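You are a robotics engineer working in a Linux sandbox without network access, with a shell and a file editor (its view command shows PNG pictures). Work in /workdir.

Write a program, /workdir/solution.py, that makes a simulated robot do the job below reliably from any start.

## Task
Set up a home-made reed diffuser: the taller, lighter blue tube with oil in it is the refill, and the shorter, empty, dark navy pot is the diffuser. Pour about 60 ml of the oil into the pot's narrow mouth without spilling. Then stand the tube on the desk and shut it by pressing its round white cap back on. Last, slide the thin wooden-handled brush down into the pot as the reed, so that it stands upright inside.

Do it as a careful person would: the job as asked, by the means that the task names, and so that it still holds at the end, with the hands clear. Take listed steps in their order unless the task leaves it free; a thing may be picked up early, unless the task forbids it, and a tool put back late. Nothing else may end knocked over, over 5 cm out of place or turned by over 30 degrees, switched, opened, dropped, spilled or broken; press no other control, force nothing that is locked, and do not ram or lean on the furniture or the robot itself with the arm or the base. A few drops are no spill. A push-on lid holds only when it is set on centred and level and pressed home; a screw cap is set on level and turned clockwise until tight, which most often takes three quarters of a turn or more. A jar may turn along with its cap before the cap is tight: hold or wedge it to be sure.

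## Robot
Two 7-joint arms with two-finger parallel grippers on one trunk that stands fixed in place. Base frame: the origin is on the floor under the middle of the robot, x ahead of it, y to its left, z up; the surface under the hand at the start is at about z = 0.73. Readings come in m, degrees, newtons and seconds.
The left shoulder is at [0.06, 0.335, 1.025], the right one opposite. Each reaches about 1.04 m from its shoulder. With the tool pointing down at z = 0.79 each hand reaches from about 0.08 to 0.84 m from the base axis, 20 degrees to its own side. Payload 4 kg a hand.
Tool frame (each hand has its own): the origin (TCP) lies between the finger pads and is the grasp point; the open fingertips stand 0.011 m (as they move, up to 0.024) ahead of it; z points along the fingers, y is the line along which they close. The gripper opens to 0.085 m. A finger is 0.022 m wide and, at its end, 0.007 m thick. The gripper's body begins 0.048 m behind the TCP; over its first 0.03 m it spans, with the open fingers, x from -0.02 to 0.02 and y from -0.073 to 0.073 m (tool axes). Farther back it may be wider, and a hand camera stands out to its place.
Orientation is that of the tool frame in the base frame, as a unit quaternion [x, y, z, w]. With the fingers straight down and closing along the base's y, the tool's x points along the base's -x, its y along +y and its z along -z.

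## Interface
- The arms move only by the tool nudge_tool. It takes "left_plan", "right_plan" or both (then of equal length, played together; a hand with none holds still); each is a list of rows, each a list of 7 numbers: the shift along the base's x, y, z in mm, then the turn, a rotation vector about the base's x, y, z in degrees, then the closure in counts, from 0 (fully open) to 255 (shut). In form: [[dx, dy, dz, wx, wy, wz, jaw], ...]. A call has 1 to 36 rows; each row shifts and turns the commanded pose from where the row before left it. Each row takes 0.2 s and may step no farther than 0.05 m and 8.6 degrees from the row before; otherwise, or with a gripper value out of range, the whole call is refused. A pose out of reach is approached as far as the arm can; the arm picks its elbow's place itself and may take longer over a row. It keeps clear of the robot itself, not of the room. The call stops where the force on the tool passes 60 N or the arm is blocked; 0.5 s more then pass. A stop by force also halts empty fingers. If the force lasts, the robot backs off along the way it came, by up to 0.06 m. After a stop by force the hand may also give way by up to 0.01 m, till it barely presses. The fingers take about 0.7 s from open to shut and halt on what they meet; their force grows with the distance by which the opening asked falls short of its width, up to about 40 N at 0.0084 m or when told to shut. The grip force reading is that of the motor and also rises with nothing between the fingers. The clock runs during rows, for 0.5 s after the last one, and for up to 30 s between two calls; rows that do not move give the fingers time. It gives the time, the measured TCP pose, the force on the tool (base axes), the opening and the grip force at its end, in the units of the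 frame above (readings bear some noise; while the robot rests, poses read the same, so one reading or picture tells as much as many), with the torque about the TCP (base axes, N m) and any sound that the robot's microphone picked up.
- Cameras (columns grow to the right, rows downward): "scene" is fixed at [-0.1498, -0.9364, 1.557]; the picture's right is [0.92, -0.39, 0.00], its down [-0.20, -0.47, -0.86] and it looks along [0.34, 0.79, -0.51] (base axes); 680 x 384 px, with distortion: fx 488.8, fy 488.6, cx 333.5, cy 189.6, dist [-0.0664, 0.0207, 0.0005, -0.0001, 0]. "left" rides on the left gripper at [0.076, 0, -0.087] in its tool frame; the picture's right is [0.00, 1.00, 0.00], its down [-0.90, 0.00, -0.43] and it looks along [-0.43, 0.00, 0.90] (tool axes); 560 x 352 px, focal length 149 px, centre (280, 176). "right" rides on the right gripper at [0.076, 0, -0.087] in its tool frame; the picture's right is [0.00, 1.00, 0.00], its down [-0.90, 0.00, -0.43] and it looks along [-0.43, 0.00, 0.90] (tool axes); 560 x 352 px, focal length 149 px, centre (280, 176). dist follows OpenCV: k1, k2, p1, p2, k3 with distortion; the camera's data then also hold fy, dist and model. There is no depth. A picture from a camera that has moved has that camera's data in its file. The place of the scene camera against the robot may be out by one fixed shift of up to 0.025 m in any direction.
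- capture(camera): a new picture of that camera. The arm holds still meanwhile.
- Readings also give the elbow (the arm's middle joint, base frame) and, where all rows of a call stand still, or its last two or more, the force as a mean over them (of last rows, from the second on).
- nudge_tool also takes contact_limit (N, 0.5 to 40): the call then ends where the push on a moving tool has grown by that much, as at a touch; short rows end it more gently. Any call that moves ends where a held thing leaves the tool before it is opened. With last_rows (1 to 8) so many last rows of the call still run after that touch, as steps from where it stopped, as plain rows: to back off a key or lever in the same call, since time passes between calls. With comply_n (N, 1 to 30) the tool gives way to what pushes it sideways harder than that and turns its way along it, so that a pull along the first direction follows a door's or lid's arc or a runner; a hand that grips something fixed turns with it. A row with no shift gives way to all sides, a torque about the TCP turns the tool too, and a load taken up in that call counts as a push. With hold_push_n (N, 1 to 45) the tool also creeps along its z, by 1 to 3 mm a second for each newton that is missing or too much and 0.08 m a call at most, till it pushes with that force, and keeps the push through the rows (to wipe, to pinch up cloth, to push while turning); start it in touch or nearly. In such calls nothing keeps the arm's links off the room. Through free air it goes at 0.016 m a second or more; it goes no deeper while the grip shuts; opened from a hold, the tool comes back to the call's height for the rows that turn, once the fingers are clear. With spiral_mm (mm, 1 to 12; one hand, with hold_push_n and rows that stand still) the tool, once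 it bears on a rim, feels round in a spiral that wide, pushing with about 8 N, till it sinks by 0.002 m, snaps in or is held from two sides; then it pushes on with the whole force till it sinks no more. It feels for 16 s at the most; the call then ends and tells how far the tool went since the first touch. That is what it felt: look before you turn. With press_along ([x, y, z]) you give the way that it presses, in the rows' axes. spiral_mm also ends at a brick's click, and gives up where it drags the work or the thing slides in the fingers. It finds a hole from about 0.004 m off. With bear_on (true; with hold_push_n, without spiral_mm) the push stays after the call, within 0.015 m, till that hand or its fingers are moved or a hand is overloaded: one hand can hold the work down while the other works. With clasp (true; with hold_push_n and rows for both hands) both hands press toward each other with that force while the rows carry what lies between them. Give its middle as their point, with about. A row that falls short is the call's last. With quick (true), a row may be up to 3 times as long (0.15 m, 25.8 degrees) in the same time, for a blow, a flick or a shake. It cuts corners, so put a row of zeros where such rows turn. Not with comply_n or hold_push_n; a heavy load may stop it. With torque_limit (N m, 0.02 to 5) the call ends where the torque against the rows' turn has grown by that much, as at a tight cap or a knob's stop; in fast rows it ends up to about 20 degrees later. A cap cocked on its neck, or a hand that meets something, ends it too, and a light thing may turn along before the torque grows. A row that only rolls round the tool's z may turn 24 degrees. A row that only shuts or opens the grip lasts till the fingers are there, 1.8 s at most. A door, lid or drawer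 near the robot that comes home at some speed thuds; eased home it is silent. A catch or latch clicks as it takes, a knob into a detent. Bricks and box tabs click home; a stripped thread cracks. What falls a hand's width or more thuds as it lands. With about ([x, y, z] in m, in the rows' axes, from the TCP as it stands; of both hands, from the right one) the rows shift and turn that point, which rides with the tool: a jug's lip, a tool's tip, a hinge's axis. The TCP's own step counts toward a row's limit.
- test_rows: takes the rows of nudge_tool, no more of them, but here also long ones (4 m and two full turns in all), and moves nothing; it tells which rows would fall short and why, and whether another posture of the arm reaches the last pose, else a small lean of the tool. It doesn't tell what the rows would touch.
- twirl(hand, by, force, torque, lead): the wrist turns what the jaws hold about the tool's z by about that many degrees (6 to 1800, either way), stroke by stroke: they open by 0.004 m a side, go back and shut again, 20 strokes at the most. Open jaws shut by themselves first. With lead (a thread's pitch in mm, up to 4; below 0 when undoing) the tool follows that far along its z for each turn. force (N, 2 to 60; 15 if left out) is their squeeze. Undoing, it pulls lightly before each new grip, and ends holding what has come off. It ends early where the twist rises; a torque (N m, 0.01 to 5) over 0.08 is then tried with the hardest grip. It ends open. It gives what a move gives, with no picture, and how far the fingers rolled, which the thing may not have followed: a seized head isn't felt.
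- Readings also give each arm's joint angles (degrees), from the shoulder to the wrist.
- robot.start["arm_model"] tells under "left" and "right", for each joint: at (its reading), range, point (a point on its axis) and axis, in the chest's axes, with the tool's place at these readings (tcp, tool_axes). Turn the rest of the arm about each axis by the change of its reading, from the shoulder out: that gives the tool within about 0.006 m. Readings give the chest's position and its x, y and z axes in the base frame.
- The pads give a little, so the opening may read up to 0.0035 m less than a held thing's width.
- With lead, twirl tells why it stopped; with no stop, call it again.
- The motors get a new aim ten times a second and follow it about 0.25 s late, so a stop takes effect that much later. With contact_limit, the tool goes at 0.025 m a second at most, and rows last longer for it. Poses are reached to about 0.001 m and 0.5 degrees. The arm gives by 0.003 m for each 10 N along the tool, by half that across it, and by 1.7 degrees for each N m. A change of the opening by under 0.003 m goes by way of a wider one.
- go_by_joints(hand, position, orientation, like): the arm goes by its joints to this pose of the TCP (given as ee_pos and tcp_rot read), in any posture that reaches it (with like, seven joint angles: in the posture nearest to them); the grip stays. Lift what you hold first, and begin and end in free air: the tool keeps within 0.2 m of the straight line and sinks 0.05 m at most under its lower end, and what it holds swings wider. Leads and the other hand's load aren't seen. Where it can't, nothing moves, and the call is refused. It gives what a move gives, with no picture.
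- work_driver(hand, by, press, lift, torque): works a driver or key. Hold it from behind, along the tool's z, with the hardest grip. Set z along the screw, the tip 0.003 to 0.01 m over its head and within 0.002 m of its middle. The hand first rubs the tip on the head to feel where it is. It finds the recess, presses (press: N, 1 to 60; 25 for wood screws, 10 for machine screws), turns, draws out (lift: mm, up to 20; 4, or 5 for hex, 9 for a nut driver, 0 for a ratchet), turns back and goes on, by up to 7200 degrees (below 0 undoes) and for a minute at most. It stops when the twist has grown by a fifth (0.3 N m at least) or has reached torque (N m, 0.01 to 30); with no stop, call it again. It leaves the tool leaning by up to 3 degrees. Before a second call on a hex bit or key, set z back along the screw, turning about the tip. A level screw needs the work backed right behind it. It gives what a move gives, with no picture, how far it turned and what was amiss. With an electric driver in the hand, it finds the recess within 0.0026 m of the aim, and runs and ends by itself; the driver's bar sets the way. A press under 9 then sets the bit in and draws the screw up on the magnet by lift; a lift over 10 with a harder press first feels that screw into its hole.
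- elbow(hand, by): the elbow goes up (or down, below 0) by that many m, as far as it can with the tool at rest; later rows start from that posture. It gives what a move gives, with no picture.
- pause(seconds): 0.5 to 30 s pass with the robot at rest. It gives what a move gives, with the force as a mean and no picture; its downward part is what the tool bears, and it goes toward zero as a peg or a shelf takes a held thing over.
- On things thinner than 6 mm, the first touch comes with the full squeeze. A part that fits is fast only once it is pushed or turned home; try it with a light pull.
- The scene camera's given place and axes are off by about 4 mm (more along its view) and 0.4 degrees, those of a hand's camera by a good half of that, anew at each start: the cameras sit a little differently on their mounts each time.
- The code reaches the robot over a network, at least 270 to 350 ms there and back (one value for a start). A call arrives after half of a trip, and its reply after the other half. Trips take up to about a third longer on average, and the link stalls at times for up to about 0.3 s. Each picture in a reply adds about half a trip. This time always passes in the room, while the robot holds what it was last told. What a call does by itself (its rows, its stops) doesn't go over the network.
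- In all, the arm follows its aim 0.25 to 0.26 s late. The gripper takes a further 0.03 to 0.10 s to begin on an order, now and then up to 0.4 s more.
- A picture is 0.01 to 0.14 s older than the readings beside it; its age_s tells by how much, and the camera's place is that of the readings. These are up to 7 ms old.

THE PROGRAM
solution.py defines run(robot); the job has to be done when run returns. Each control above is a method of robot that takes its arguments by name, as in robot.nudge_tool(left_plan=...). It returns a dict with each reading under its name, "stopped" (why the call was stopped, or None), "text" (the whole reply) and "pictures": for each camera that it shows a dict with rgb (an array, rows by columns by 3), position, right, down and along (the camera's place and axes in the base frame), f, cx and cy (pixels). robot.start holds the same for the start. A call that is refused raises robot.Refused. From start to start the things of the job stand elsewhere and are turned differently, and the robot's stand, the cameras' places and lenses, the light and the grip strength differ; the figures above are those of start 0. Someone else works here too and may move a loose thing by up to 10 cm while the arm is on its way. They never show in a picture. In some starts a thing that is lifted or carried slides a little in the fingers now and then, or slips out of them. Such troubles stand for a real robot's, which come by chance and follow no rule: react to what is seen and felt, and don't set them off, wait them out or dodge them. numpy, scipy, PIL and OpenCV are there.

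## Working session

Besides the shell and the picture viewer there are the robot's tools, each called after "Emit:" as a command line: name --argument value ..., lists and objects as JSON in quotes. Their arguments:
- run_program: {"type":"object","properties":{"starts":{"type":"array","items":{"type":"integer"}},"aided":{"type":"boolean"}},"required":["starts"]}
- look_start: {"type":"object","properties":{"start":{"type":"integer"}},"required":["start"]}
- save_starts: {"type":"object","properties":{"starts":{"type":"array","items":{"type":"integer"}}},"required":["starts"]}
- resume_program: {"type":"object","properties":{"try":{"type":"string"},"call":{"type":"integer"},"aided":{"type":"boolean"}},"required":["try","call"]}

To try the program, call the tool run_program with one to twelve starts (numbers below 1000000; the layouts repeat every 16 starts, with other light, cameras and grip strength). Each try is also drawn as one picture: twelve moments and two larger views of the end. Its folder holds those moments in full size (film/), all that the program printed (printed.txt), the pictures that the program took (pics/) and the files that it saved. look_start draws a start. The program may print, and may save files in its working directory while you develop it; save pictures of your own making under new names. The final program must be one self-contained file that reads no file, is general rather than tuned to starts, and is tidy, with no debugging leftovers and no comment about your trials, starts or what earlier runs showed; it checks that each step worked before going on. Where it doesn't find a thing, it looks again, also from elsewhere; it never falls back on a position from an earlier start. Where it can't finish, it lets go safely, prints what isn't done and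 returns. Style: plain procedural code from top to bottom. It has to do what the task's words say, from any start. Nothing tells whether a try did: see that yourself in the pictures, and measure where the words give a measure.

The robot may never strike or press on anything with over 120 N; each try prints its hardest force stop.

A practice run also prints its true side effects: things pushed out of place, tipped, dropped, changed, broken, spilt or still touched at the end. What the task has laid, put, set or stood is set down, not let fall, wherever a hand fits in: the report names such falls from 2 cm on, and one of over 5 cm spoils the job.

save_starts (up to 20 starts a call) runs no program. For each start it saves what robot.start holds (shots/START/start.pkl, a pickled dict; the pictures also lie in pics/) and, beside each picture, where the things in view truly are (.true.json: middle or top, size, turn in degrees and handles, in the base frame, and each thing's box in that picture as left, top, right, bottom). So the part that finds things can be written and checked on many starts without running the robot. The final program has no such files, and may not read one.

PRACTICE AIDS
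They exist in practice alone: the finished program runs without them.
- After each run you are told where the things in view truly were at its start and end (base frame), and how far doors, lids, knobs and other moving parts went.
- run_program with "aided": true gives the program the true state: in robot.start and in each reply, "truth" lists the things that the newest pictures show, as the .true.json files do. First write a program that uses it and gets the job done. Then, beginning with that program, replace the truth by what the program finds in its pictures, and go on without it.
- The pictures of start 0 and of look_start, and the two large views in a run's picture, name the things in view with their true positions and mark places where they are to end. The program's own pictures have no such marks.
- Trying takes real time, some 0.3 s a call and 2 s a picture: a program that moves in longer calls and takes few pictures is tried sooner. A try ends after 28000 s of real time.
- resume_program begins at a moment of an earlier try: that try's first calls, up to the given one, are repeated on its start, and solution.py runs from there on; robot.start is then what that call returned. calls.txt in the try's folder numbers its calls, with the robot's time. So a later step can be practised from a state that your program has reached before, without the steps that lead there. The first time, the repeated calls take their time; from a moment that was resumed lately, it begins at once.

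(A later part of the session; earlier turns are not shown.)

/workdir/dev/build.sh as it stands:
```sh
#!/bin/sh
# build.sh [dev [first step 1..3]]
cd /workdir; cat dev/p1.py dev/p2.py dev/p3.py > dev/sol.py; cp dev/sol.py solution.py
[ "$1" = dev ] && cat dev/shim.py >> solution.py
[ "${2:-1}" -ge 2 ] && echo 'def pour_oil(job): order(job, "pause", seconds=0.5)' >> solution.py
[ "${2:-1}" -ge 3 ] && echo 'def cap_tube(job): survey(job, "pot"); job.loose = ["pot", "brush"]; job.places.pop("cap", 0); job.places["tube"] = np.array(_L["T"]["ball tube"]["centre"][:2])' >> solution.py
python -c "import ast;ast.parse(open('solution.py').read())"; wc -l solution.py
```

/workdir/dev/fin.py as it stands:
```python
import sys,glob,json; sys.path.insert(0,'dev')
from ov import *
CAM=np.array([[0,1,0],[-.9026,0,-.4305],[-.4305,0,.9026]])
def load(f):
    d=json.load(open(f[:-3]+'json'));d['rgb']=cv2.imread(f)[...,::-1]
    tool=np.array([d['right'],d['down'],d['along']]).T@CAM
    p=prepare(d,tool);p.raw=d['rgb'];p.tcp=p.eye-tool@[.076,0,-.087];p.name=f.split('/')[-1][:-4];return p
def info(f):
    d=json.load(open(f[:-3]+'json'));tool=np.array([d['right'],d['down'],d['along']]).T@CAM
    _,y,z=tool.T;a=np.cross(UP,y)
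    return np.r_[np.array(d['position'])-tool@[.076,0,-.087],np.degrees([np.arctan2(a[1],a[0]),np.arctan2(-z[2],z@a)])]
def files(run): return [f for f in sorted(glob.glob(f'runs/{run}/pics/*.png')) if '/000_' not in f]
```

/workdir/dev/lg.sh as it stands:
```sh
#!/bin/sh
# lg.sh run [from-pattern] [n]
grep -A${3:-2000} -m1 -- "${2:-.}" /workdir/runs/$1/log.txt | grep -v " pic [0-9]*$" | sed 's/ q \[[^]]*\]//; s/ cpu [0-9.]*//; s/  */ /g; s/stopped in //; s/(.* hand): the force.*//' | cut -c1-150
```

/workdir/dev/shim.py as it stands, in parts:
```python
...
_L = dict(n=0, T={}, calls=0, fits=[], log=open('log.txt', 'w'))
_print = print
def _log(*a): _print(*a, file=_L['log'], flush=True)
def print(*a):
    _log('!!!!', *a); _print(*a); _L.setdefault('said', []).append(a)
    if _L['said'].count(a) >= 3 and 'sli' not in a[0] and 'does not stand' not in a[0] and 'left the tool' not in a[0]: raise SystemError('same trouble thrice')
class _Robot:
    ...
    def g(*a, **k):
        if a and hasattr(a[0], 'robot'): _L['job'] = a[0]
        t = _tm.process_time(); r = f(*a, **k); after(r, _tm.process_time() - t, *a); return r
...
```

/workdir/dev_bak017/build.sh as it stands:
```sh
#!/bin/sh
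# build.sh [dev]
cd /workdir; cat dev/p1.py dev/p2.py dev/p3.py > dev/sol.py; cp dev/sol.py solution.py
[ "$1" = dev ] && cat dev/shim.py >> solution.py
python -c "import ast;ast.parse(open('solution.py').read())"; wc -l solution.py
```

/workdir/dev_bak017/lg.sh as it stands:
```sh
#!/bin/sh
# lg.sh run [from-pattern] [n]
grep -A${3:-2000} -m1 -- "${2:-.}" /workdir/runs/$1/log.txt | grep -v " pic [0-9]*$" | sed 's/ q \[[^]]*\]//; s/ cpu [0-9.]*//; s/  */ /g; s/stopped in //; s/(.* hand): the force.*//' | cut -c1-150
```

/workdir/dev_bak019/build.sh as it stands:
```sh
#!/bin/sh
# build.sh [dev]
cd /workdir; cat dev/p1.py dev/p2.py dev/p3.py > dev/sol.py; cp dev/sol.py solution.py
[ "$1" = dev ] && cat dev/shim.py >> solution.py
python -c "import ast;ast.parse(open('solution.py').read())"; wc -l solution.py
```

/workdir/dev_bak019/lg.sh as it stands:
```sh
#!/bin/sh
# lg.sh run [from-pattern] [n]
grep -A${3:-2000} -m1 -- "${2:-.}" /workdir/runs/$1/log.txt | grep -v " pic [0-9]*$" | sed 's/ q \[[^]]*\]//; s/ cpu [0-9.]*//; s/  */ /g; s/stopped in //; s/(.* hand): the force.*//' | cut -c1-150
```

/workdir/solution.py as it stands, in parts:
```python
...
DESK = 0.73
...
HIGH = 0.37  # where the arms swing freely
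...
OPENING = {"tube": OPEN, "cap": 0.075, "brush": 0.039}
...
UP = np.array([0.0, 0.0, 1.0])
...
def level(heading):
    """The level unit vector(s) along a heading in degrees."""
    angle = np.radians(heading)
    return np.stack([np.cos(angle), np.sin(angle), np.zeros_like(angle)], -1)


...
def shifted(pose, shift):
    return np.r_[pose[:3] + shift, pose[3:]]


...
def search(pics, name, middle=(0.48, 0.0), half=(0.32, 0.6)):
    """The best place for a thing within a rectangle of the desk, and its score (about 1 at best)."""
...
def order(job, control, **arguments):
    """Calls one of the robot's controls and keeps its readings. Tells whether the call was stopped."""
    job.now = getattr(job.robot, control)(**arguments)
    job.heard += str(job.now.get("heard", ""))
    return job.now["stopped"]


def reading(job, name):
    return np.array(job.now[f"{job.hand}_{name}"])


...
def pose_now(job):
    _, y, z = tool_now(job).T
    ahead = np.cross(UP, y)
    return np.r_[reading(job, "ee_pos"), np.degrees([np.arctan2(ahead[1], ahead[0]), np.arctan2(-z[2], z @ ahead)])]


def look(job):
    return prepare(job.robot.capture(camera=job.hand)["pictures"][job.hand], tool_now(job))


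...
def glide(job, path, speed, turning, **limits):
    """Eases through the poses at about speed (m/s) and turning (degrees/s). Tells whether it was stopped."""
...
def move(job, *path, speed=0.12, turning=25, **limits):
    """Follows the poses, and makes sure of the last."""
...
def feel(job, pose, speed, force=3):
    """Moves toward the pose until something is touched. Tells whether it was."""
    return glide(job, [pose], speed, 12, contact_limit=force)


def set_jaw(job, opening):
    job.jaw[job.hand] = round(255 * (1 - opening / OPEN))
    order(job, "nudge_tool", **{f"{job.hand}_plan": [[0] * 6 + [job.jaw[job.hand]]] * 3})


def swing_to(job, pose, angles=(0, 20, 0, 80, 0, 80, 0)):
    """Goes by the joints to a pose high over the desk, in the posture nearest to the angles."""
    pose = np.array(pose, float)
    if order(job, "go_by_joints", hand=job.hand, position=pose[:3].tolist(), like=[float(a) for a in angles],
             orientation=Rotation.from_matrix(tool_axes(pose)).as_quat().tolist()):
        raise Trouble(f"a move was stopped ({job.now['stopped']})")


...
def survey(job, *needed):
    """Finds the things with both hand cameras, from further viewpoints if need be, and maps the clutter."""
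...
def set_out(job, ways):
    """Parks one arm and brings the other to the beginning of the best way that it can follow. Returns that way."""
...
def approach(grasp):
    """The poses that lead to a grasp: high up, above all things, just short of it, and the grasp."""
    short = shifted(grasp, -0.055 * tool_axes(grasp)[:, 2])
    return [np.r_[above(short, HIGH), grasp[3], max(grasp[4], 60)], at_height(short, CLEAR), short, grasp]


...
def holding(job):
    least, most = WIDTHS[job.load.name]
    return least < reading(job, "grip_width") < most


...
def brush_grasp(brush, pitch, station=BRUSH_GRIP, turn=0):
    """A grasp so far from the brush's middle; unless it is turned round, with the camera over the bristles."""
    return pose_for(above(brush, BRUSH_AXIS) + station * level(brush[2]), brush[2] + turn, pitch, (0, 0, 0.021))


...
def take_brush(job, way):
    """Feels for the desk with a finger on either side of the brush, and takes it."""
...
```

Emit:
run_program --starts '[64,66,67,68,69,70,71,72,73,74,75,76]'

```text
start 64: the program ran to its end; ended at 403 s after 152 calls; force stops 0; side effects: none; picture: runs/031_start64/film.png
truly, at the start (base frame, m): ball tube middle [0.44, -0.068, 0.797], turned 120.0 degrees; brush pot middle [0.303, 0.355, 0.785], turned -98.0 degrees; dusting brush middle [0.4, -0.222, 0.734], turned -180.0 degrees; brush pot top [0.303, 0.355, 0.736], turned -98.0 degrees; ball tube cap middle [0.35, -0.15, 0.741], turned 180.0 degrees; table tennis ball middle [0.585, -0.18, 0.754], turned 179.0 degrees; table tennis ball middle [0.57, -0.115, 0.754], turned -15.0 degrees; table tennis ball middle [0.598, -0.07, 0.754], turned -112.0 degrees; ball tray middle [0.61, -0.13, 0.746], turned 180.0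 degrees; cracked ball middle [0.646, -0.197, 0.751], turned -83.0 degrees; table tennis ball middle [0.64, -0.125, 0.754], turned 82.0 degrees; usb stick middle [0.586, -0.325, 0.734], turned -110.0 degrees; table tennis ball middle [0.65, -0.065, 0.754], turned 151.0 degrees; mug middle [0.57, 0.3, 0.777], turned -140.0 degrees; sponge middle [0.545, 0.13, 0.746]
truly, at the end (base frame, m): ball tube middle [0.465, -0.04, 0.797], turned 124.0 degrees; brush pot middle [0.303, 0.355, 0.785], turned -98.0 degrees; dusting brush middle [0.301, 0.336, 0.833], turned 168.0 degrees; brush pot top [0.303, 0.355, 0.736], turned -98.0 degrees; mug middle [0.57, 0.3, 0.777], turned -140.0 degrees; ball tube cap middle [0.465, -0.04, 0.868], turned 179.0 degrees; table tennis ball middle [0.585, -0.18, 0.754], turned 179.0 degrees; usb stick middle [0.586, -0.325, 0.734], turned -110.0 degrees; cracked ball middle [0.646, -0.197, 0.751], turned -83.0 degrees; table tennis ball middle [0.57, -0.115, 0.754], turned -15.0 degrees; sponge middle [0.545, 0.13, 0.746]; table tennis ball middle [0.64, -0.125, 0.754], turned 82.0 degrees; ball tray middle [0.61, -0.13, 0.746], turned 180.0 degrees; table tennis ball middle [0.598, -0.07, 0.754], turned -112.0 degrees; plastic tub middle [0.817, 0.012, 0.956], turned 180.0 degrees; table tennis ball middle [0.65, -0.065, 0.754], turned 151.0 degrees

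start 66: the program ran to its end; ended at 348 s after 142 calls; force stops 0; side effects: none; picture: runs/031_start66/film.png
truly, at the start (base frame, m): ball tube middle [0.437, -0.057, 0.797], turned -85.0 degrees; brush pot middle [0.485, 0.196, 0.785], turned -75.0 degrees; dusting brush middle [0.45, -0.222, 0.734], turned -180.0 degrees; brush pot top [0.485, 0.196, 0.736], turned -75.0 degrees; ball tube cap middle [0.4, -0.15, 0.741], turned 180.0 degrees; table tennis ball middle [0.635, -0.18, 0.754], turned 179.0 degrees; table tennis ball middle [0.62, -0.115, 0.754], turned -15.0 degrees
truly, at the end (base frame, m): ball tube middle [0.423, -0.026, 0.797], turned -83.0 degrees; brush pot middle [0.485, 0.196, 0.785], turned -75.0 degrees; dusting brush middle [0.466, 0.195, 0.833], turned 103.0 degrees; brush pot top [0.485, 0.196, 0.736], turned -75.0 degrees; mug middle [0.62, 0.3, 0.777], turned -140.0 degrees; ball tube cap middle [0.423, -0.026, 0.868], turned -180.0 degrees; usb stick middle [0.636, -0.325, 0.734], turned -110.0 degrees; table tennis ball middle [0.635, -0.18, 0.754], turned 179.0 degrees; cracked ball middle [0.696, -0.197, 0.751], turned -83.0 degrees; sponge middle [0.595, 0.13, 0.746]; table tennis ball middle [0.62, -0.115, 0.754], turned -15.0 degrees; table tennis ball middle [0.69, -0.125, 0.754], turned 82.0 degrees; ball tray middle [0.66, -0.13, 0.746], turned -180.0 degrees; table tennis ball middle [0.648, -0.07, 0.754], turned -112.0 degrees; table tennis ball middle [0.7, -0.065, 0.754], turned 151.0 degrees

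start 67: the program ran to its end; ended at 365 s after 144 calls; force stops 0; side effects: none; picture: runs/031_start67/film.png
truly, at the start (base frame, m): ball tube middle [0.485, -0.064, 0.797], turned -47.0 degrees; brush pot middle [0.393, 0.196, 0.785], turned 116.0 degrees; dusting brush middle [0.4, -0.222, 0.734], turned -180.0 degrees; brush pot top [0.393, 0.196, 0.736], turned 116.0 degrees; ball tube cap middle [0.35, -0.15, 0.741], turned 180.0 degrees; table tennis ball middle [0.585, -0.18, 0.754], turned 179.0 degrees; table tennis ball middle [0.57, -0.115, 0.754], turned -15.0 degrees; table tennis ball middle [0.598, -0.07, 0.754], turned -112.0 degrees; cracked ball middle [0.646, -0.197, 0.751], turned -83.0 degrees; ball tray middle [0.61, -0.13, 0.746], turned 180.0 degrees; table tennis ball middle [0.64, -0.125, 0.754], turned 82.0 degrees; usb stick middle [0.586, -0.325, 0.734], turned -110.0 degrees; sponge middle [0.545, 0.13, 0.746]
truly, at the end (base frame, m): ball tube middle [0.505, -0.027, 0.797], turned -47.0 degrees; brush pot middle [0.393, 0.196, 0.785], turned 116.0 degrees; dusting brush middle [0.384, 0.178, 0.834], turned 150.0 degrees; brush pot top [0.393, 0.196, 0.736], turned 116.0 degrees; mug middle [0.57, 0.3, 0.777], turned -140.0 degrees; ball tube cap middle [0.505, -0.027, 0.868], turned 179.0 degrees; table tennis ball middle [0.585, -0.18, 0.754], turned 179.0 degrees; usb stick middle [0.586, -0.325, 0.734], turned -110.0 degrees; cracked ball middle [0.646, -0.197, 0.751], turned -83.0 degrees; sponge middle [0.545, 0.13, 0.746]; table tennis ball middle [0.57, -0.115, 0.754], turned -15.0 degrees; table tennis ball middle [0.64, -0.125, 0.754], turned 82.0 degrees; ball tray middle [0.61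, -0.13, 0.746], turned 180.0 degrees; table tennis ball middle [0.598, -0.07, 0.754], turned -112.0 degrees; plastic tub middle [0.817, 0.012, 0.956], turned 180.0 degrees; table tennis ball middle [0.65, -0.065, 0.754], turned 151.0 degrees

start 68: the program ran to its end; ended at 396 s after 152 calls; force stops 0; side effects: none; picture: runs/031_start68/film.png
truly, at the start (base frame, m): ball tube middle [0.454, -0.153, 0.797], turned 92.0 degrees; brush pot middle [0.322, 0.301, 0.785], turned 2.0 degrees; dusting brush middle [0.4, -0.272, 0.734], turned -180.0 degrees; brush pot top [0.322, 0.301, 0.736], turned 2.0 degrees; mug middle [0.57, 0.25, 0.777], turned -140.0 degrees; sponge middle [0.545, 0.08, 0.746]; ball tube cap middle [0.35, -0.2, 0.741], turned 180.0 degrees
truly, at the end (base frame, m): ball tube middle [0.489, -0.136, 0.797], turned 94.0 degrees; brush pot middle [0.322, 0.301, 0.785], turned 2.0 degrees; dusting brush middle [0.322, 0.282, 0.833], turned -180.0 degrees; brush pot top [0.322, 0.301, 0.736], turned 2.0 degrees; ball tube cap middle [0.489, -0.136, 0.868], turned -180.0 degrees; mug middle [0.57, 0.25, 0.777], turned -140.0 degrees; table tennis ball middle [0.585, -0.23, 0.754], turned 179.0 degrees; cracked ball middle [0.646, -0.247, 0.751], turned -83.0 degrees; table tennis ball middle [0.57, -0.165, 0.754], turned -15.0 degrees; usb stick middle [0.586, -0.375, 0.734], turned -110.0 degrees; table tennis ball middle [0.64, -0.175, 0.754], turned 82.0 degrees; ball tray middle [0.61, -0.18, 0.746], turned -180.0 degrees; table tennis ball middle [0.598, -0.12, 0.754], turned -112.0 degrees; table tennis ball middle [0.65, -0.115, 0.754], turned 151.0 degrees; plastic tub middle [0.817, -0.038,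 0.956], turned -180.0 degrees; sponge middle [0.545, 0.08, 0.746]

start 69: the program ran to its end; ended at 448 s after 178 calls; force stops 0; side effects: none; picture: runs/031_start69/film.png
truly, at the start (base frame, m): ball tube middle [0.417, -0.045, 0.797], turned -155.0 degrees; brush pot middle [0.52, 0.017, 0.785], turned 85.0 degrees; dusting brush middle [0.4, -0.222, 0.734], turned -180.0 degrees; brush pot top [0.52, 0.017, 0.736], turned 85.0 degrees; ball tube cap middle [0.35, -0.15, 0.741], turned 180.0 degrees
truly, at the end (base frame, m): ball tube middle [0.42, -0.014, 0.797], turned -157.0 degrees; brush pot middle [0.52, 0.017, 0.785], turned 85.0 degrees; dusting brush middle [0.531, 0.001, 0.833], turned -148.0 degrees; brush pot top [0.52, 0.017, 0.736], turned 85.0 degrees; mug middle [0.57, 0.3, 0.777], turned -140.0 degrees; table tennis ball middle [0.585, -0.18, 0.754], turned 179.0 degrees; usb stick middle [0.586, -0.325, 0.734], turned -110.0 degrees; cracked ball middle [0.646, -0.197, 0.751], turned -83.0 degrees; ball tube cap middle [0.42, -0.014, 0.869], turned -180.0 degrees; sponge middle [0.545, 0.13, 0.746]; table tennis ball middle [0.57, -0.115, 0.754], turned -15.0 degrees; table tennis ball middle [0.64, -0.125, 0.754], turned 82.0 degrees; ball tray middle [0.61, -0.13, 0.746], turned 180.0 degrees; table tennis ball middle [0.598, -0.07, 0.754], turned -112.0 degrees; plastic tub middle [0.817, 0.012, 0.956], turned 180.0 degrees; table tennis ball middle [0.65, -0.065, 0.754], turned 151.0 degrees
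While bringing the brush to the pot: the brush droops in the fingers.
While standing the brush in the pot: the brush does not stand in the pot.

start 70: the program ran to its end; ended at 457 s after 183 calls; force stops 0; side effects: none; picture: runs/031_start70/film.png
truly, at the start (base frame, m): ball tube middle [0.376, -0.015, 0.797], turned 63.0 degrees; brush pot middle [0.279, 0.028, 0.785], turned 151.0 degrees; dusting brush middle [0.4, -0.222, 0.734], turned -180.0 degrees; brush pot top [0.279, 0.028, 0.736], turned 151.0 degrees; usb stick middle [0.586, -0.325, 0.734], turned -110.0 degrees; table tennis ball middle [0.585, -0.18, 0.754], turned 179.0 degrees; ball tube cap middle [0.35, -0.15, 0.741], turned 180.0 degrees; table tennis ball middle [0.57, -0.115, 0.754], turned -15.0 degrees; cracked ball middle [0.646, -0.197, 0.751], turned -83.0 degrees; ball tray middle [0.61, -0.13, 0.746], turned 180.0 degrees; table tennis ball middle [0.64, -0.125, 0.754], turned 82.0 degrees; table tennis ball middle [0.598, -0.07, 0.754], turned -112.0 degrees; table tennis ball middle [0.65, -0.065, 0.754], turned 151.0 degrees
truly, at the end (base frame, m): ball tube middle [0.392, 0.023, 0.797], turned 63.0 degrees; brush pot middle [0.279, 0.028, 0.785], turned 151.0 degrees; dusting brush middle [0.288, 0.011, 0.833], turned -166.0 degrees; brush pot top [0.279, 0.028, 0.736], turned 151.0 degrees; mug middle [0.57, 0.3, 0.777], turned -140.0 degrees; table tennis ball middle [0.585, -0.18, 0.754], turned 179.0 degrees; usb stick middle [0.586, -0.325, 0.734], turned -110.0 degrees; cracked ball middle [0.646, -0.197, 0.751], turned -83.0 degrees; ball tube cap middle [0.392, 0.023, 0.868], turned 180.0 degrees; table tennis ball middle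 [0.57, -0.115, 0.754], turned -15.0 degrees; sponge middle [0.545, 0.13, 0.746]; table tennis ball middle [0.64, -0.125, 0.754], turned 82.0 degrees; ball tray middle [0.61, -0.13, 0.746], turned 180.0 degrees; table tennis ball middle [0.598, -0.07, 0.754], turned -112.0 degrees; plastic tub middle [0.817, 0.012, 0.956], turned 180.0 degrees; table tennis ball middle [0.65, -0.065, 0.754], turned 151.0 degrees
While bringing the brush to the pot: a move was stopped in row 4 (right hand): the held thing left the tool; the commanded pose is now the measured one.
While standing the brush in the pot: the brush does not stand in the pot.

start 71: the program ran to its end; ended at 925 s after 428 calls; force stops 0; side effects: none; picture: runs/031_start71/film.png
truly, at the start (base frame, m): ball tube middle [0.447, -0.066, 0.797], turned -112.0 degrees; brush pot middle [0.481, 0.093, 0.785], turned -67.0 degrees; dusting brush middle [0.45, -0.222, 0.734], turned -180.0 degrees; brush pot top [0.481, 0.093, 0.736], turned -67.0 degrees; ball tube cap middle [0.4, -0.15, 0.741], turned 180.0 degrees; sponge middle [0.595, 0.13, 0.746]; table tennis ball middle [0.635, -0.18, 0.754], turned 179.0 degrees; table tennis ball middle [0.62, -0.115, 0.754], turned -15.0 degrees; mug middle [0.62, 0.3, 0.777], turned -140.0 degrees; table tennis ball middle [0.648, -0.07, 0.754], turned -112.0 degrees; usb stick middle [0.636, -0.325, 0.734], turned -110.0 degrees; ball tray middle [0.66, -0.13, 0.746], turned 180.0 degrees; cracked ball middle [0.696, -0.197, 0.751], turned -83.0 degrees; table tennis ball middle [0.69, -0.125, 0.754], turned 82.0 degrees
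truly, at the end (base frame, m): ball tube middle [0.449, -0.03, 0.797], turned -113.0 degrees; brush pot middle [0.481, 0.093, 0.785], turned -67.0 degrees; dusting brush middle [0.418, -0.073, 0.734], turned -89.0 degrees; brush pot top [0.481, 0.093, 0.736], turned -67.0 degrees; mug middle [0.62, 0.3, 0.777], turned -140.0 degrees; ball tube cap middle [0.449, -0.03, 0.868], turned 180.0 degrees; table tennis ball middle [0.635, -0.18, 0.754], turned 179.0 degrees; usb stick middle [0.636, -0.325, 0.734], turned -110.0 degrees; cracked ball middle [0.696, -0.197, 0.751], turned -83.0 degrees; sponge middle [0.595, 0.13, 0.746]; table tennis ball middle [0.62, -0.115, 0.754], turned -15.0 degrees; table tennis ball middle [0.69, -0.125, 0.754], turned 82.0 degrees; ball tray middle [0.66, -0.13, 0.746], turned 180.0 degrees; table tennis ball middle [0.648, -0.07, 0.754], turned -112.0 degrees; table tennis ball middle [0.7, -0.065, 0.754], turned 151.0 degrees
While bringing the brush to the pot: a move was stopped in row 7 (right hand): the held thing left the tool; the commanded pose is now the measured one.
While standing the brush in the pot: the brush does not stand in the pot.
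While bringing the brush to the pot: a move was stopped in row 11 (right hand): the held thing left the tool; the commanded pose is now the measured one.
While standing the brush in the pot: the brush does not stand in the pot.
While bringing the brush to the pot: the fingers missed the brush.
While standing the brush in the pot: the brush does not stand in the pot.
While getting clear: a move was stopped in row 4 (right hand): the held thing left the tool; the commanded pose is now the measured one.
While bringing the brush to the pot: neither hand has a clear way.
While standing the brush in the pot: the brush does not stand in the pot.
While getting clear: a move was stopped in row 4 (right hand): the held thing left the tool; the commanded pose is now the measured one.
While bringing the brush to the pot: neither hand has a clear way.
While standing the brush in the pot: the brush does not stand in the pot.
While getting clear: a move was stopped in row 4 (right hand): the held thing left the tool; the commanded pose is now the measured one.
While bringing the brush to the pot: neither hand has a clear way.
While standing the brush in the pot: the brush does not stand in the pot.
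While getting clear: a move was stopped in row 4 (right hand): the held thing left the tool; the commanded pose is now the measured one.
While bringing the brush to the pot: neither hand has a clear way.
While standing the brush in the pot: the brush does not stand in the pot.
While getting clear: a move was stopped in row 4 (right hand): the held thing left the tool; the commanded pose is now the measured one.
While bringing the brush to the pot: neither hand has a clear way.
While standing the brush in the pot: the brush does not stand in the pot.
Not done: standing the brush in the pot

start 72: the program ran to its end; ended at 352 s after 136 calls; force stops 0; side effects: none; picture: runs/031_start72/film.png
truly, at the start (base frame, m): ball tube middle [0.457, -0.074, 0.797], turned 124.0 degrees; brush pot middle [0.409, 0.01, 0.785], turned 139.0 degrees; dusting brush middle [0.4, -0.222, 0.734], turned -180.0 degrees; brush pot top [0.409, 0.01, 0.736], turned 139.0 degrees; usb stick middle [0.586, -0.325, 0.734], turned -110.0 degrees; table tennis ball middle [0.585, -0.18, 0.754], turned 179.0 degrees; ball tube cap middle [0.35, -0.15, 0.741], turned 180.0 degrees; table tennis ball middle [0.57, -0.115, 0.754], turned -15.0 degrees; cracked ball middle [0.646, -0.197, 0.751], turned -83.0 degrees; ball tray middle [0.61, -0.13, 0.746], turned 180.0 degrees; table tennis ball middle [0.64, -0.125, 0.754], turned 82.0 degrees; table tennis ball middle [0.598, -0.07, 0.754], turned -112.0 degrees; sponge middle [0.545, 0.13, 0.746]
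truly, at the end (base frame, m): ball tube middle [0.489, -0.061, 0.797], turned 125.0 degrees; brush pot middle [0.409, 0.01, 0.785], turned 139.0 degrees; dusting brush middle [0.391, 0.002, 0.833], turned 116.0 degrees; brush pot top [0.409, 0.01, 0.736], turned 139.0 degrees; mug middle [0.57, 0.3, 0.777], turned -140.0 degrees; ball tube cap middle [0.489, -0.061, 0.868], turned -174.0 degrees; table tennis ball middle [0.585, -0.18, 0.754], turned 179.0 degrees; usb stick middle [0.586, -0.325, 0.734], turned -110.0 degrees; cracked ball middle [0.646, -0.197, 0.751], turned -83.0 degrees; sponge middle [0.545, 0.13, 0.746]; table tennis ball middle [0.57, -0.115, 0.754], turned -15.0 degrees; table tennis ball middle [0.64, -0.125, 0.754], turned 82.0 degrees; ball tray middle [0.61, -0.13, 0.746], turned 180.0 degrees; table tennis ball middle [0.598, -0.07, 0.754], turned -112.0 degrees; plastic tub middle [0.817, 0.012, 0.956], turned 180.0 degrees; table tennis ball middle [0.65, -0.065, 0.754], turned 151.0 degrees

start 73: the program ran to its end; ended at 351 s after 136 calls; force stops 0; side effects: none; picture: runs/031_start73/film.png
truly, at the start (base frame, m): ball tube middle [0.456, -0.059, 0.797], turned -24.0 degrees; brush pot middle [0.567, -0.033, 0.785], turned -17.0 degrees; dusting brush middle [0.45, -0.272, 0.734], turned -180.0 degrees; brush pot top [0.567, -0.033, 0.736], turned -17.0 degrees; sponge middle [0.595, 0.08, 0.746]; plastic tub middle [0.867, -0.038, 0.956], turned 180.0 degrees; mug middle [0.62, 0.25, 0.777], turned -140.0 degrees; table tennis ball middle [0.648, -0.12, 0.754], turned -112.0 degrees; table tennis ball middle [0.7, -0.115, 0.754], turned 151.0 degrees; table tennis ball middle [0.62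, -0.165, 0.754], turned -15.0 degrees; wooden riser middle [0.867, -0.038, 0.809], turned 180.0 degrees; table tennis ball middle [0.69, -0.175, 0.754], turned 82.0 degrees; ball tray middle [0.66, -0.18, 0.746], turned 180.0 degrees; ball tube cap middle [0.4, -0.2, 0.741], turned 180.0 degrees; table tennis ball middle [0.635, -0.23, 0.754], turned 179.0 degrees
truly, at the end (base frame, m): ball tube middle [0.43, -0.034, 0.797], turned -24.0 degrees; brush pot middle [0.567, -0.033, 0.785], turned -17.0 degrees; dusting brush middle [0.559, -0.021, 0.829], turned -108.0 degrees; brush pot top [0.567, -0.033, 0.736], turned -17.0 degrees; mug middle [0.62, 0.25, 0.777], turned -140.0 degrees; table tennis ball middle [0.635, -0.23, 0.754], turned 179.0 degrees; ball tube cap middle [0.43, -0.034, 0.868], turned 180.0 degrees; table tennis ball middle [0.62, -0.165, 0.754], turned -15.0 degrees; cracked ball middle [0.696, -0.247, 0.751], turned -83.0 degrees; usb stick middle [0.636, -0.375, 0.734], turned -110.0 degrees; table tennis ball middle [0.69, -0.175, 0.754], turned 82.0 degrees; ball tray middle [0.66, -0.18, 0.746], turned 180.0 degrees; table tennis ball middle [0.648, -0.12, 0.754], turned -112.0 degrees; sponge middle [0.595, 0.08, 0.746]; table tennis ball middle [0.7, -0.115, 0.754], turned 151.0 degrees; plastic tub middle [0.867, -0.038, 0.956], turned 180.0 degrees
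While bringing the brush to the pot: the brush has missed the pot.

start 74: the program ran to its end; ended at 371 s after 140 calls; force stops 0; side effects: none; picture: runs/031_start74/film.png
truly, at the start (base frame, m): ball tube middle [0.398, -0.071, 0.797], turned 34.0 degrees; brush pot middle [0.34, 0.163, 0.785], turned 102.0 degrees; dusting brush middle [0.4, -0.222, 0.734], turned -180.0 degrees; brush pot top [0.34, 0.163, 0.736], turned 102.0 degrees; ball tube cap middle [0.35, -0.15, 0.741], turned 180.0 degrees; table tennis ball middle [0.585, -0.18, 0.754], turned 179.0 degrees; table tennis ball middle [0.57, -0.115, 0.754], turned -15.0 degrees; table tennis ball middle [0.598, -0.07, 0.754], turned -112.0 degrees; ball tray middle [0.61, -0.13, 0.746], turned 180.0 degrees; cracked ball middle [0.646, -0.197, 0.751], turned -83.0 degrees; table tennis ball middle [0.64, -0.125, 0.754], turned 82.0 degrees; usb stick middle [0.586, -0.325, 0.734], turned -110.0 degrees; table tennis ball middle [0.65, -0.065, 0.754], turned 151.0 degrees
truly, at the end (base frame, m): ball tube middle [0.396, -0.037, 0.797], turned 34.0 degrees; brush pot middle [0.34, 0.163, 0.785], turned 102.0 degrees; dusting brush middle [0.332, 0.145, 0.833], turned 148.0 degrees; brush pot top [0.34, 0.163, 0.736], turned 102.0 degrees; mug middle [0.57, 0.3, 0.777], turned -140.0 degrees; table tennis ball middle [0.585, -0.18, 0.754], turned 179.0 degrees; usb stick middle [0.586, -0.325, 0.734], turned -110.0 degrees; ball tube cap middle [0.396, -0.037, 0.868], turned 179.0 degrees; cracked ball middle [0.646, -0.197, 0.751], turned -83.0 degrees; sponge middle [0.545, 0.13, 0.746]; table tennis ball middle [0.57, -0.115, 0.754], turned -15.0 degrees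; table tennis ball middle [0.64, -0.125, 0.754], turned 82.0 degrees; ball tray middle [0.61, -0.13, 0.746], turned 180.0 degrees; table tennis ball middle [0.598, -0.07, 0.754], turned -112.0 degrees; plastic tub middle [0.817, 0.012, 0.956], turned 180.0 degrees; table tennis ball middle [0.65, -0.065, 0.754], turned 151.0 degrees
truly, parts that move: top pedestal drawer slides from 0 (shut) to 455 (open) mm: 0 at the start, 0 to 0 on the way, 0 at the end

start 75: the program ran to its end; ended at 347 s after 140 calls; force stops 0; side effects: none; picture: runs/031_start75/film.png
truly, at the start (base frame, m): ball tube middle [0.505, -0.055, 0.797], turned -123.0 degrees; brush pot middle [0.396, -0.064, 0.785], turned 132.0 degrees; dusting brush middle [0.45, -0.272, 0.734], turned -180.0 degrees; sponge middle [0.595, 0.08, 0.746]; mug middle [0.62, 0.25, 0.777], turned -140.0 degrees; ball tube cap middle [0.4, -0.2, 0.741], turned 180.0 degrees
truly, at the end (base frame, m): ball tube middle [0.528, -0.047, 0.797], turned -126.0 degrees; brush pot middle [0.396, -0.064, 0.785], turned 132.0 degrees; dusting brush middle [0.402, -0.083, 0.833], turned -161.0 degrees; brush pot top [0.396, -0.064, 0.736], turned 132.0 degrees; ball tube cap middle [0.528, -0.047, 0.868], turned 180.0 degrees; mug middle [0.62, 0.25, 0.777], turned -140.0 degrees; table tennis ball middle [0.635, -0.23, 0.754], turned 179.0 degrees; table tennis ball middle [0.62, -0.165, 0.754], turned -15.0 degrees; usb stick middle [0.636, -0.375, 0.734], turned -110.0 degrees; cracked ball middle [0.696, -0.247, 0.751], turned -83.0 degrees; table tennis ball middle [0.69, -0.175, 0.754], turned 82.0 degrees; ball tray middle [0.66, -0.18, 0.746], turned 180.0 degrees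; table tennis ball middle [0.648, -0.12, 0.754], turned -112.0 degrees; sponge middle [0.595, 0.08, 0.746]; table tennis ball middle [0.7, -0.115, 0.754], turned 151.0 degrees

start 76: the program ran to its end; ended at 607 s after 259 calls; force stops 0; side effects: none; picture: runs/031_start76/film.png
truly, at the start (base frame, m): ball tube middle [0.495, -0.145, 0.797], turned -85.0 degrees; brush pot middle [0.364, -0.116, 0.785], turned -39.0 degrees; dusting brush middle [0.4, -0.272, 0.734], turned -180.0 degrees; brush pot top [0.364, -0.116, 0.736], turned -39.0 degrees; plastic tub middle [0.817, -0.038, 0.956], turned -180.0 degrees; table tennis ball middle [0.598, -0.12, 0.754], turned -112.0 degrees; sponge middle [0.545, 0.08, 0.746]; table tennis ball middle [0.65, -0.115, 0.754], turned 151.0 degrees; table tennis ball middle [0.57, -0.165, 0.754], turned -15.0 degrees; wooden riser middle [0.817, -0.038, 0.809], turned -180.0 degrees; table tennis ball middle [0.64, -0.175, 0.754], turned 82.0 degrees; ball tray middle [0.61, -0.18, 0.746], turned -180.0 degrees; table tennis ball middle [0.585, -0.23, 0.754], turned 179.0 degrees; cracked ball middle [0.646, -0.247, 0.751], turned -83.0 degrees; mug middle [0.57, 0.25, 0.777], turned -140.0 degrees; ball tube cap middle [0.35, -0.2, 0.741], turned 180.0 degrees
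truly, at the end (base frame, m): ball tube middle [0.5, -0.148, 0.797], turned -86.0 degrees; brush pot middle [0.364, -0.116, 0.785], turned -39.0 degrees; dusting brush middle [0.371, -0.133, 0.832], turned -165.0 degrees; brush pot top [0.364, -0.116, 0.736], turned -39.0 degrees; ball tube cap middle [0.5, -0.148, 0.868], turned 180.0 degrees; mug middle [0.57, 0.25, 0.777], turned -140.0 degrees; table tennis ball middle [0.585, -0.23, 0.754], turned 179.0 degrees; cracked ball middle [0.646, -0.247, 0.751], turned -83.0 degrees; table tennis ball middle [0.57, -0.165, 0.754], turned -15.0 degrees; usb stick middle [0.586, -0.375, 0.734], turned -110.0 degrees; table tennis ball middle [0.64, -0.175, 0.754], turned 82.0 degrees; ball tray middle [0.61, -0.18, 0.746], turned -180.0 degrees; table tennis ball middle [0.598, -0.12, 0.754], turned -112.0 degrees; table tennis ball middle [0.65, -0.115, 0.754], turned 151.0 degrees; sponge middle [0.545, 0.08, 0.746]
While bringing the brush to the pot: a move was stopped in row 5 (right hand): the held thing left the tool; the commanded pose is now the measured one.
While standing the brush in the pot: the brush does not stand in the pot.
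While bringing the brush to the pot: a move was stopped in row 7 (right hand): the held thing left the tool; the commanded pose is now the measured one.
While standing the brush in the pot: the brush does not stand in the pot.
While bringing the brush to the pot: a move was stopped in row 1 (right hand): the held thing left the tool; the commanded pose is now the measured one.
While standing the brush in the pot: the brush does not stand in the pot.
```

```bash
cd /workdir && cat > /tmp/a.py <<'E'
import sys; sys.path.insert(0,'dev')
from fin import *
np.set_printoptions(precision=0,suppress=True)
F=files(sys.argv[1])
for f in F[int(sys.argv[2]):int(sys.argv[3])]:
    i=info(f)
    if abs(i[2]-1.1)>.003: print(f.split('/')[-1], i*[1000,1000,1000,1,1])
E
python /tmp/a.py 031_start71 28 110; echo; python /tmp/a.py 031_start73 28 200
```

```text
100_right.png [447. -30. 901.   0.  90.]
131_right.png [ 448. -177.  925.   90.   90.]
133_right.png [ 448. -180.  810.   89.   90.]
140_right.png [ 449. -180.  784.   89.   90.]
171_right.png [ 476. -156.  925.   83.   85.]
174_right.png [ 477. -160.  810.   82.   85.]
180_right.png [ 478. -156.  785.   81.   85.]
212_right.png [ 515. -103.  924.    5.  100.]
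214_right.png [ 515. -103.  809.    5.  100.]
249_right.png [320. -88. 924.   4.  75.]
251_right.png [320. -86. 808.   3.  75.]
257_right.png [334. -85. 757.   3.  75.]
298_right.png [320. -81. 925.   2.  75.]
300_right.png [320. -82. 808.   2.  75.]
306_right.png [334. -81. 756.   3.  75.]
347_right.png [323. -79. 925.   4.  75.]
349_right.png [321. -79. 808.   3.  75.]
354_right.png [336. -78. 757.   2.  75.]

130_right.png [ 453. -215.  924.   90.  105.]
132_right.png [ 453. -213.  808.   90.  105.]
139_right.png [ 456. -225.  786.   89.  105.]
142_right.png [ 565. -113.  925.   90.   90.]
145_right.png [ 570.  -65. 1049.   90.   15.]
147_right.png [ 570.  -61. 1004.   90.   15.]
151_right.png [570. -76. 879.  90.  10.]
```

View /workdir/runs/031_start71/film.png

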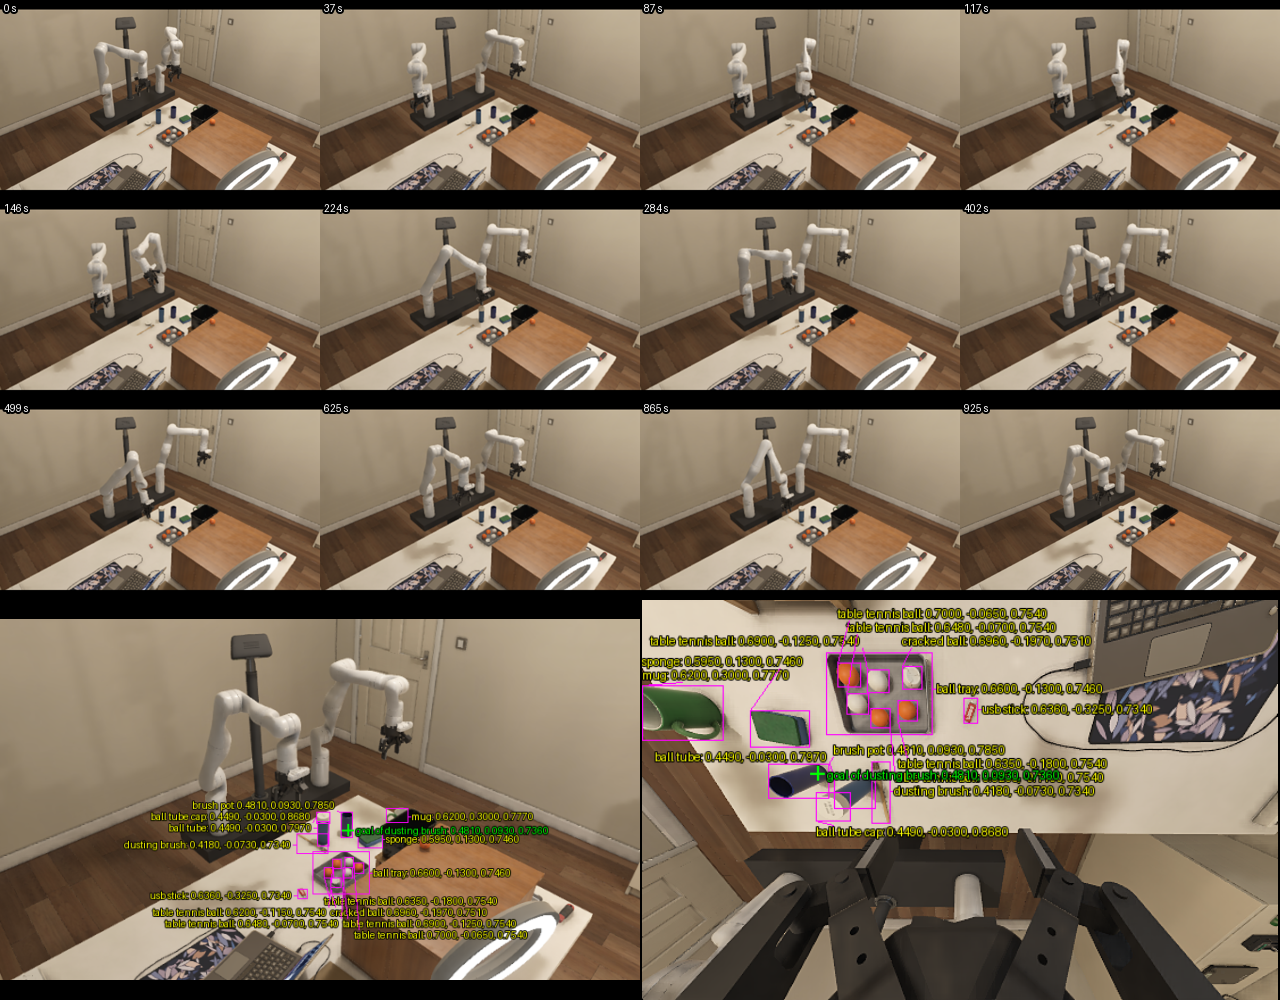

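```bash
cd /workdir && python - <<'E'
import sys; sys.path.insert(0,'dev')
from fin import *
F=files('031_start71')
L=[l.split() for l in open('runs/031_start71/calls.txt')]
caps=[l for l in L if l[-1]=='capture']
print(len(F),len(caps))
for f,c in zip(F,caps):
    n=int(f.split('/')[-1][:3])
    if 205<n<262: print(n,c)
E
sed -n 196,250p runs/031_start71/calls.txt | tr '\n' ';'; cat dev/ov.py | head -30
```

```text
136 136
212 ['178', '410.4', 's', 'capture']
214 ['180', '417.3', 's', 'capture']
225 ['190', '439.4', 's', 'capture']
227 ['192', '444.1', 's', 'capture']
230 ['194', '447.2', 's', 'capture']
232 ['196', '450.1', 's', 'capture']
236 ['200', '457.5', 's', 'capture']
238 ['202', '460.4', 's', 'capture']
240 ['204', '463.3', 's', 'capture']
242 ['206', '466.3', 's', 'capture']
249 ['212', '482.0', 's', 'capture']
251 ['214', '488.9', 's', 'capture']
257 ['219', '499.1', 's', 'capture']
196 450.1 s capture;197 453.4 s nudge_tool;198 454.8 s nudge_tool;199 457.2 s go_by_joints;200 457.5 s capture;201 460.1 s go_by_joints;202 460.4 s capture;203 463.0 s go_by_joints;204 463.3 s capture;205 466.0 s go_by_joints;206 466.3 s capture;207 472.4 s go_by_joints;208 477.0 s go_by_joints;209 477.3 s test_rows;210 479.1 s nudge_tool;211 481.7 s nudge_tool;212 482.0 s capture;213 488.6 s nudge_tool;214 488.9 s capture;215 492.3 s nudge_tool;216 495.6 s nudge_tool;217 497.0 s nudge_tool;218 498.8 s nudge_tool;219 499.1 s capture;220 500.8 s nudge_tool;221 502.6 s nudge_tool;222 504.8 s nudge_tool;223 508.2 s nudge_tool;224 510.0 s nudge_tool;225 514.0 s go_by_joints;226 514.2 s capture;227 518.7 s go_by_joints;228 519.0 s capture;229 521.6 s go_by_joints;230 521.9 s capture;231 524.5 s go_by_joints;232 525.0 s capture;233 529.7 s nudge_tool;234 531.1 s nudge_tool;235 533.5 s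 go_by_joints;236 533.8 s capture;237 536.4 s go_by_joints;238 536.8 s capture;239 539.4 s go_by_joints;240 539.6 s capture;241 542.2 s go_by_joints;242 542.6 s capture;243 546.4 s nudge_tool;244 547.8 s nudge_tool;245 550.2 s go_by_joints;246 550.5 s capture;247 553.1 s go_by_joints;248 553.4 s capture;249 556.1 s go_by_joints;250 556.4 s capture;import sys,pickle; sys.path.insert(0,'dev')
from sol import *
np.set_printoptions(precision=1,suppress=True,linewidth=200)
def lp(run,n):
    r=pickle.load(open(f'runs/{run}/{n if isinstance(n,str) else "s%d"%n}.pkl','rb'));h=r['hand'];d=r['now']
    p=prepare(r['pictures'][h],Rotation.from_quat(d[h+'_tcp_rot']).as_matrix());p.tcp=np.array(d[h+'_ee_pos']);p.raw=r['pictures'][h]['rgb'];p.T={t['name']:t for t in r.get('truth') or [] if 'centre' in t};p.now=d;p.hand=h;return p
def tile(p,uv,label,size=380,half=None):
    c=(uv.min(0)+uv.max(0))/2;h=half or int(max(np.ptp(uv,axis=0).max()*.8,40));k=size/(2*h)
    M=np.array([[k,0,size/2-k*c[0]],[0,k,size/2-k*c[1]]]);im=cv2.warpAffine((255*(p.raw[...,::-1]/255)**.7).astype(np.uint8),M,(size,size),flags=cv2.INTER_CUBIC)
    for u in uv: cv2.circle(im,tuple(np.round(M@[*u,1]).astype(int)),1,(0,0,255),-1)
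    cv2.putText(im,label,(3,14),0,.5,(0,200,0),2);return im
def sheet(T,cols=4):
    T=T+[T[0]*0]*(-len(T)%cols);cv2.imwrite('dev/v.png',np.vstack([np.hstack(T[i:i+cols]) for i in range(0,len(T),cols)]))
def drawn(p,o,origin,axes,v): return project(p,origin+(v[:3]+o[0]@Rotation.from_rotvec([0,v[3],0],degrees=True).as_matrix().T)@axes.T)
if __name__=='__main__':
    T=[]
    for a in sys.argv[1:]:
        if '_' in a: run=a;F=pickle.load(open(f'runs/{run}/fits.pkl','rb'));continue
        if a[0]=='p': T.append(tile(lp(run,int(a[1:])),np.array([[280.,190]]),f'{run} {a}',half=110));continue
        n,o,origin,axes,lee,(v,s)=F[int(a)];p=lp(run,n);T.append(tile(p,drawn(p,o,origin,axes,v),f'{run} fit{a} pic{n} {s:.2f}'))
    sheet(T)
```

```bash
cd /workdir && dev/build.sh dev && cat >> solution.py <<'E'
def run(robot):
    robot = _Robot(robot)
    job = SimpleNamespace(robot=robot, now=robot.start, hand="right", heard="", jaw={"left": 0, "right": 255}, places={}, load=None)
    order(job, "pause", seconds=0.5)
    def tell(): look(job); _log('      ', {k: v for k, v in _L['T'].get('dusting brush', {}).items() if k in ('centre', 'tilt', 'turn')})
    tell()
    for dz in (0.003, 0.005, 0.01, 0.01, 0.02):
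        glide(job, [shifted(pose_now(job), dz * UP)], 0.03, 12); tell()
E
```

```text
1284 solution.py
```

Emit:
resume_program --try "031_start71" --call 218 --aided true

```text
start 71: the program ran to its end; ended at 511 s after 12 calls; force stops 0; side effects: none; picture: runs/032_start71/film.png
truly, at the start (base frame, m): ball tube middle [0.447, -0.066, 0.797], turned -112.0 degrees; brush pot middle [0.481, 0.093, 0.785], turned -67.0 degrees; dusting brush middle [0.45, -0.222, 0.734], turned -180.0 degrees; brush pot top [0.481, 0.093, 0.736], turned -67.0 degrees; ball tube cap middle [0.4, -0.15, 0.741], turned 180.0 degrees; sponge middle [0.595, 0.13, 0.746]; table tennis ball middle [0.635, -0.18, 0.754], turned 179.0 degrees; table tennis ball middle [0.62, -0.115, 0.754], turned -15.0 degrees; mug middle [0.62, 0.3, 0.777], turned -140.0 degrees; table tennis ball middle [0.648, -0.07, 0.754], turned -112.0 degrees; usb stick middle [0.636, -0.325, 0.734], turned -110.0 degrees; ball tray middle [0.66, -0.13, 0.746], turned 180.0 degrees; cracked ball middle [0.696, -0.197, 0.751], turned -83.0 degrees; table tennis ball middle [0.69, -0.125, 0.754], turned 82.0 degrees
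truly, at the end (base frame, m): ball tube middle [0.449, -0.03, 0.797], turned -113.0 degrees; brush pot middle [0.481, 0.093, 0.785], turned -67.0 degrees; dusting brush middle [0.416, -0.079, 0.734], turned -85.0 degrees; brush pot top [0.481, 0.093, 0.736], turned -67.0 degrees; ball tube cap middle [0.449, -0.03, 0.868], turned 180.0 degrees; table tennis ball middle [0.62, -0.115, 0.754], turned -15.0 degrees; table tennis ball middle [0.648, -0.07, 0.754], turned -112.0 degrees; table tennis ball middle [0.635, -0.18, 0.754], turned 179.0 degrees; ball tray middle [0.66, -0.13, 0.746], turned 180.0 degrees; sponge middle [0.595, 0.13, 0.746]; table tennis ball middle [0.69, -0.125, 0.754], turned 82.0 degrees; table tennis ball middle [0.7, -0.065, 0.754], turned 151.0 degrees; cracked ball middle [0.696, -0.197, 0.751], turned -83.0 degrees; usb stick middle [0.636, -0.325, 0.734], turned -110.0 degrees
```

```bash
cd /workdir && dev/lg.sh 032_start71
```

```text
 c1 t500 pause r [334.7 -85.5 757.1 3.4 75.1] w10.3 F [0.2, -0.22, 0.74] 
 {'centre': [0.415, -0.081, 0.734], 'tilt': 89}
 c3 t502 nudge r [334.3 -85.8 760.8 3.4 75.2] w0.0 F [-0.6, -0.4, 4.7] 
 {'centre': [0.415, -0.079, 0.736], 'tilt': 88}
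 c5 t504 nudge r [334. -85.8 763.8 3.4 75.1] w0.0 F [-0.2, -0.5, 0.7] STOP row 2 (right hand): the held thing left the tool; the commanded pose is now
 {'centre': [0.416, -0.079, 0.734], 'tilt': 89}
 c7 t506 nudge r [333.6 -85.6 773.9 3.4 75.1] w0.0 F [0.7, -1.2, 0.6] 
 {'centre': [0.416, -0.079, 0.734], 'tilt': 89}
 c9 t508 nudge r [334.1 -85.7 783.7 3.4 75.1] w0.0 F [-1.0, 0.1, -0.1] 
 {'centre': [0.416, -0.079, 0.734], 'tilt': 89}
 c11 t510 nudge r [333.7 -85.2 803.5 3.4 75.1] w0.0 F [0.3, 0.0, -0.7] 
 {'centre': [0.416, -0.079, 0.734], 'tilt': 89}
```

```bash
cd /workdir && dev/build.sh dev && cat >> solution.py <<'E'
def run(robot):
    robot = _Robot(robot)
    job = SimpleNamespace(robot=robot, now=robot.start, arms=robot.start["arm_model"], hand="right", heard="", jaw={"left": 0, "right": 0}, places={}, load=None, loose=["tube", "pot", "cap", "brush"])
    order(job, "pause", seconds=0.5)
    survey(job, "brush", "tube")
    key = int(round(job.places["tube"][0] * 1000))
    pitch = min({437: 90, 485: 75, 457: 60, 398: 45}.items(), key=lambda kv: abs(kv[0] - key))[1]
    job.hand = "left"; swing_to(job, (0.4, 0.58, DESK + HIGH, 0, 90)); job.hand = "right"
    first = True
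    for station in (0, -0.025, -0.05, -0.075):
        grip = (pitch, station, 0)
        way = SimpleNamespace(path=approach(brush_grasp(job.places["brush"], *grip)), grip=grip, cost=0)
        if first: set_out(job, [way]); first = False
        try:
            take_brush(job, way); g = pose_now(job); out = ['z %.1f w %.1f' % (g[2]*1000, reading(job, "grip_width")*1000)]
            for name, d in (('drag', -0.02 * level(g[3])), ('back', 0 * UP), ('up10', 0.01 * UP), ('up30', 0.03 * UP)):
                glide(job, [shifted(g, d)], 0.03, 12); look(job)
                out.append('%s w %.1f tilt %s' % (name, reading(job, "grip_width")*1000, _L['T'].get('dusting brush', {}).get('tilt')))
                if not holding(job): break
            if holding(job): feel(job, g, 0.015, 5)
            _print(grip, ' | '.join(out))
        except Trouble as t: _print(grip, t)
        job.load = None; set_jaw(job, OPENING["brush"]); move(job, approach(pose_now(job))[2])
        job.places["brush"] = search([look(job)], "brush", job.places["brush"], (0.05, 0.05))[0]
E
```

```text
1284 solution.py
```

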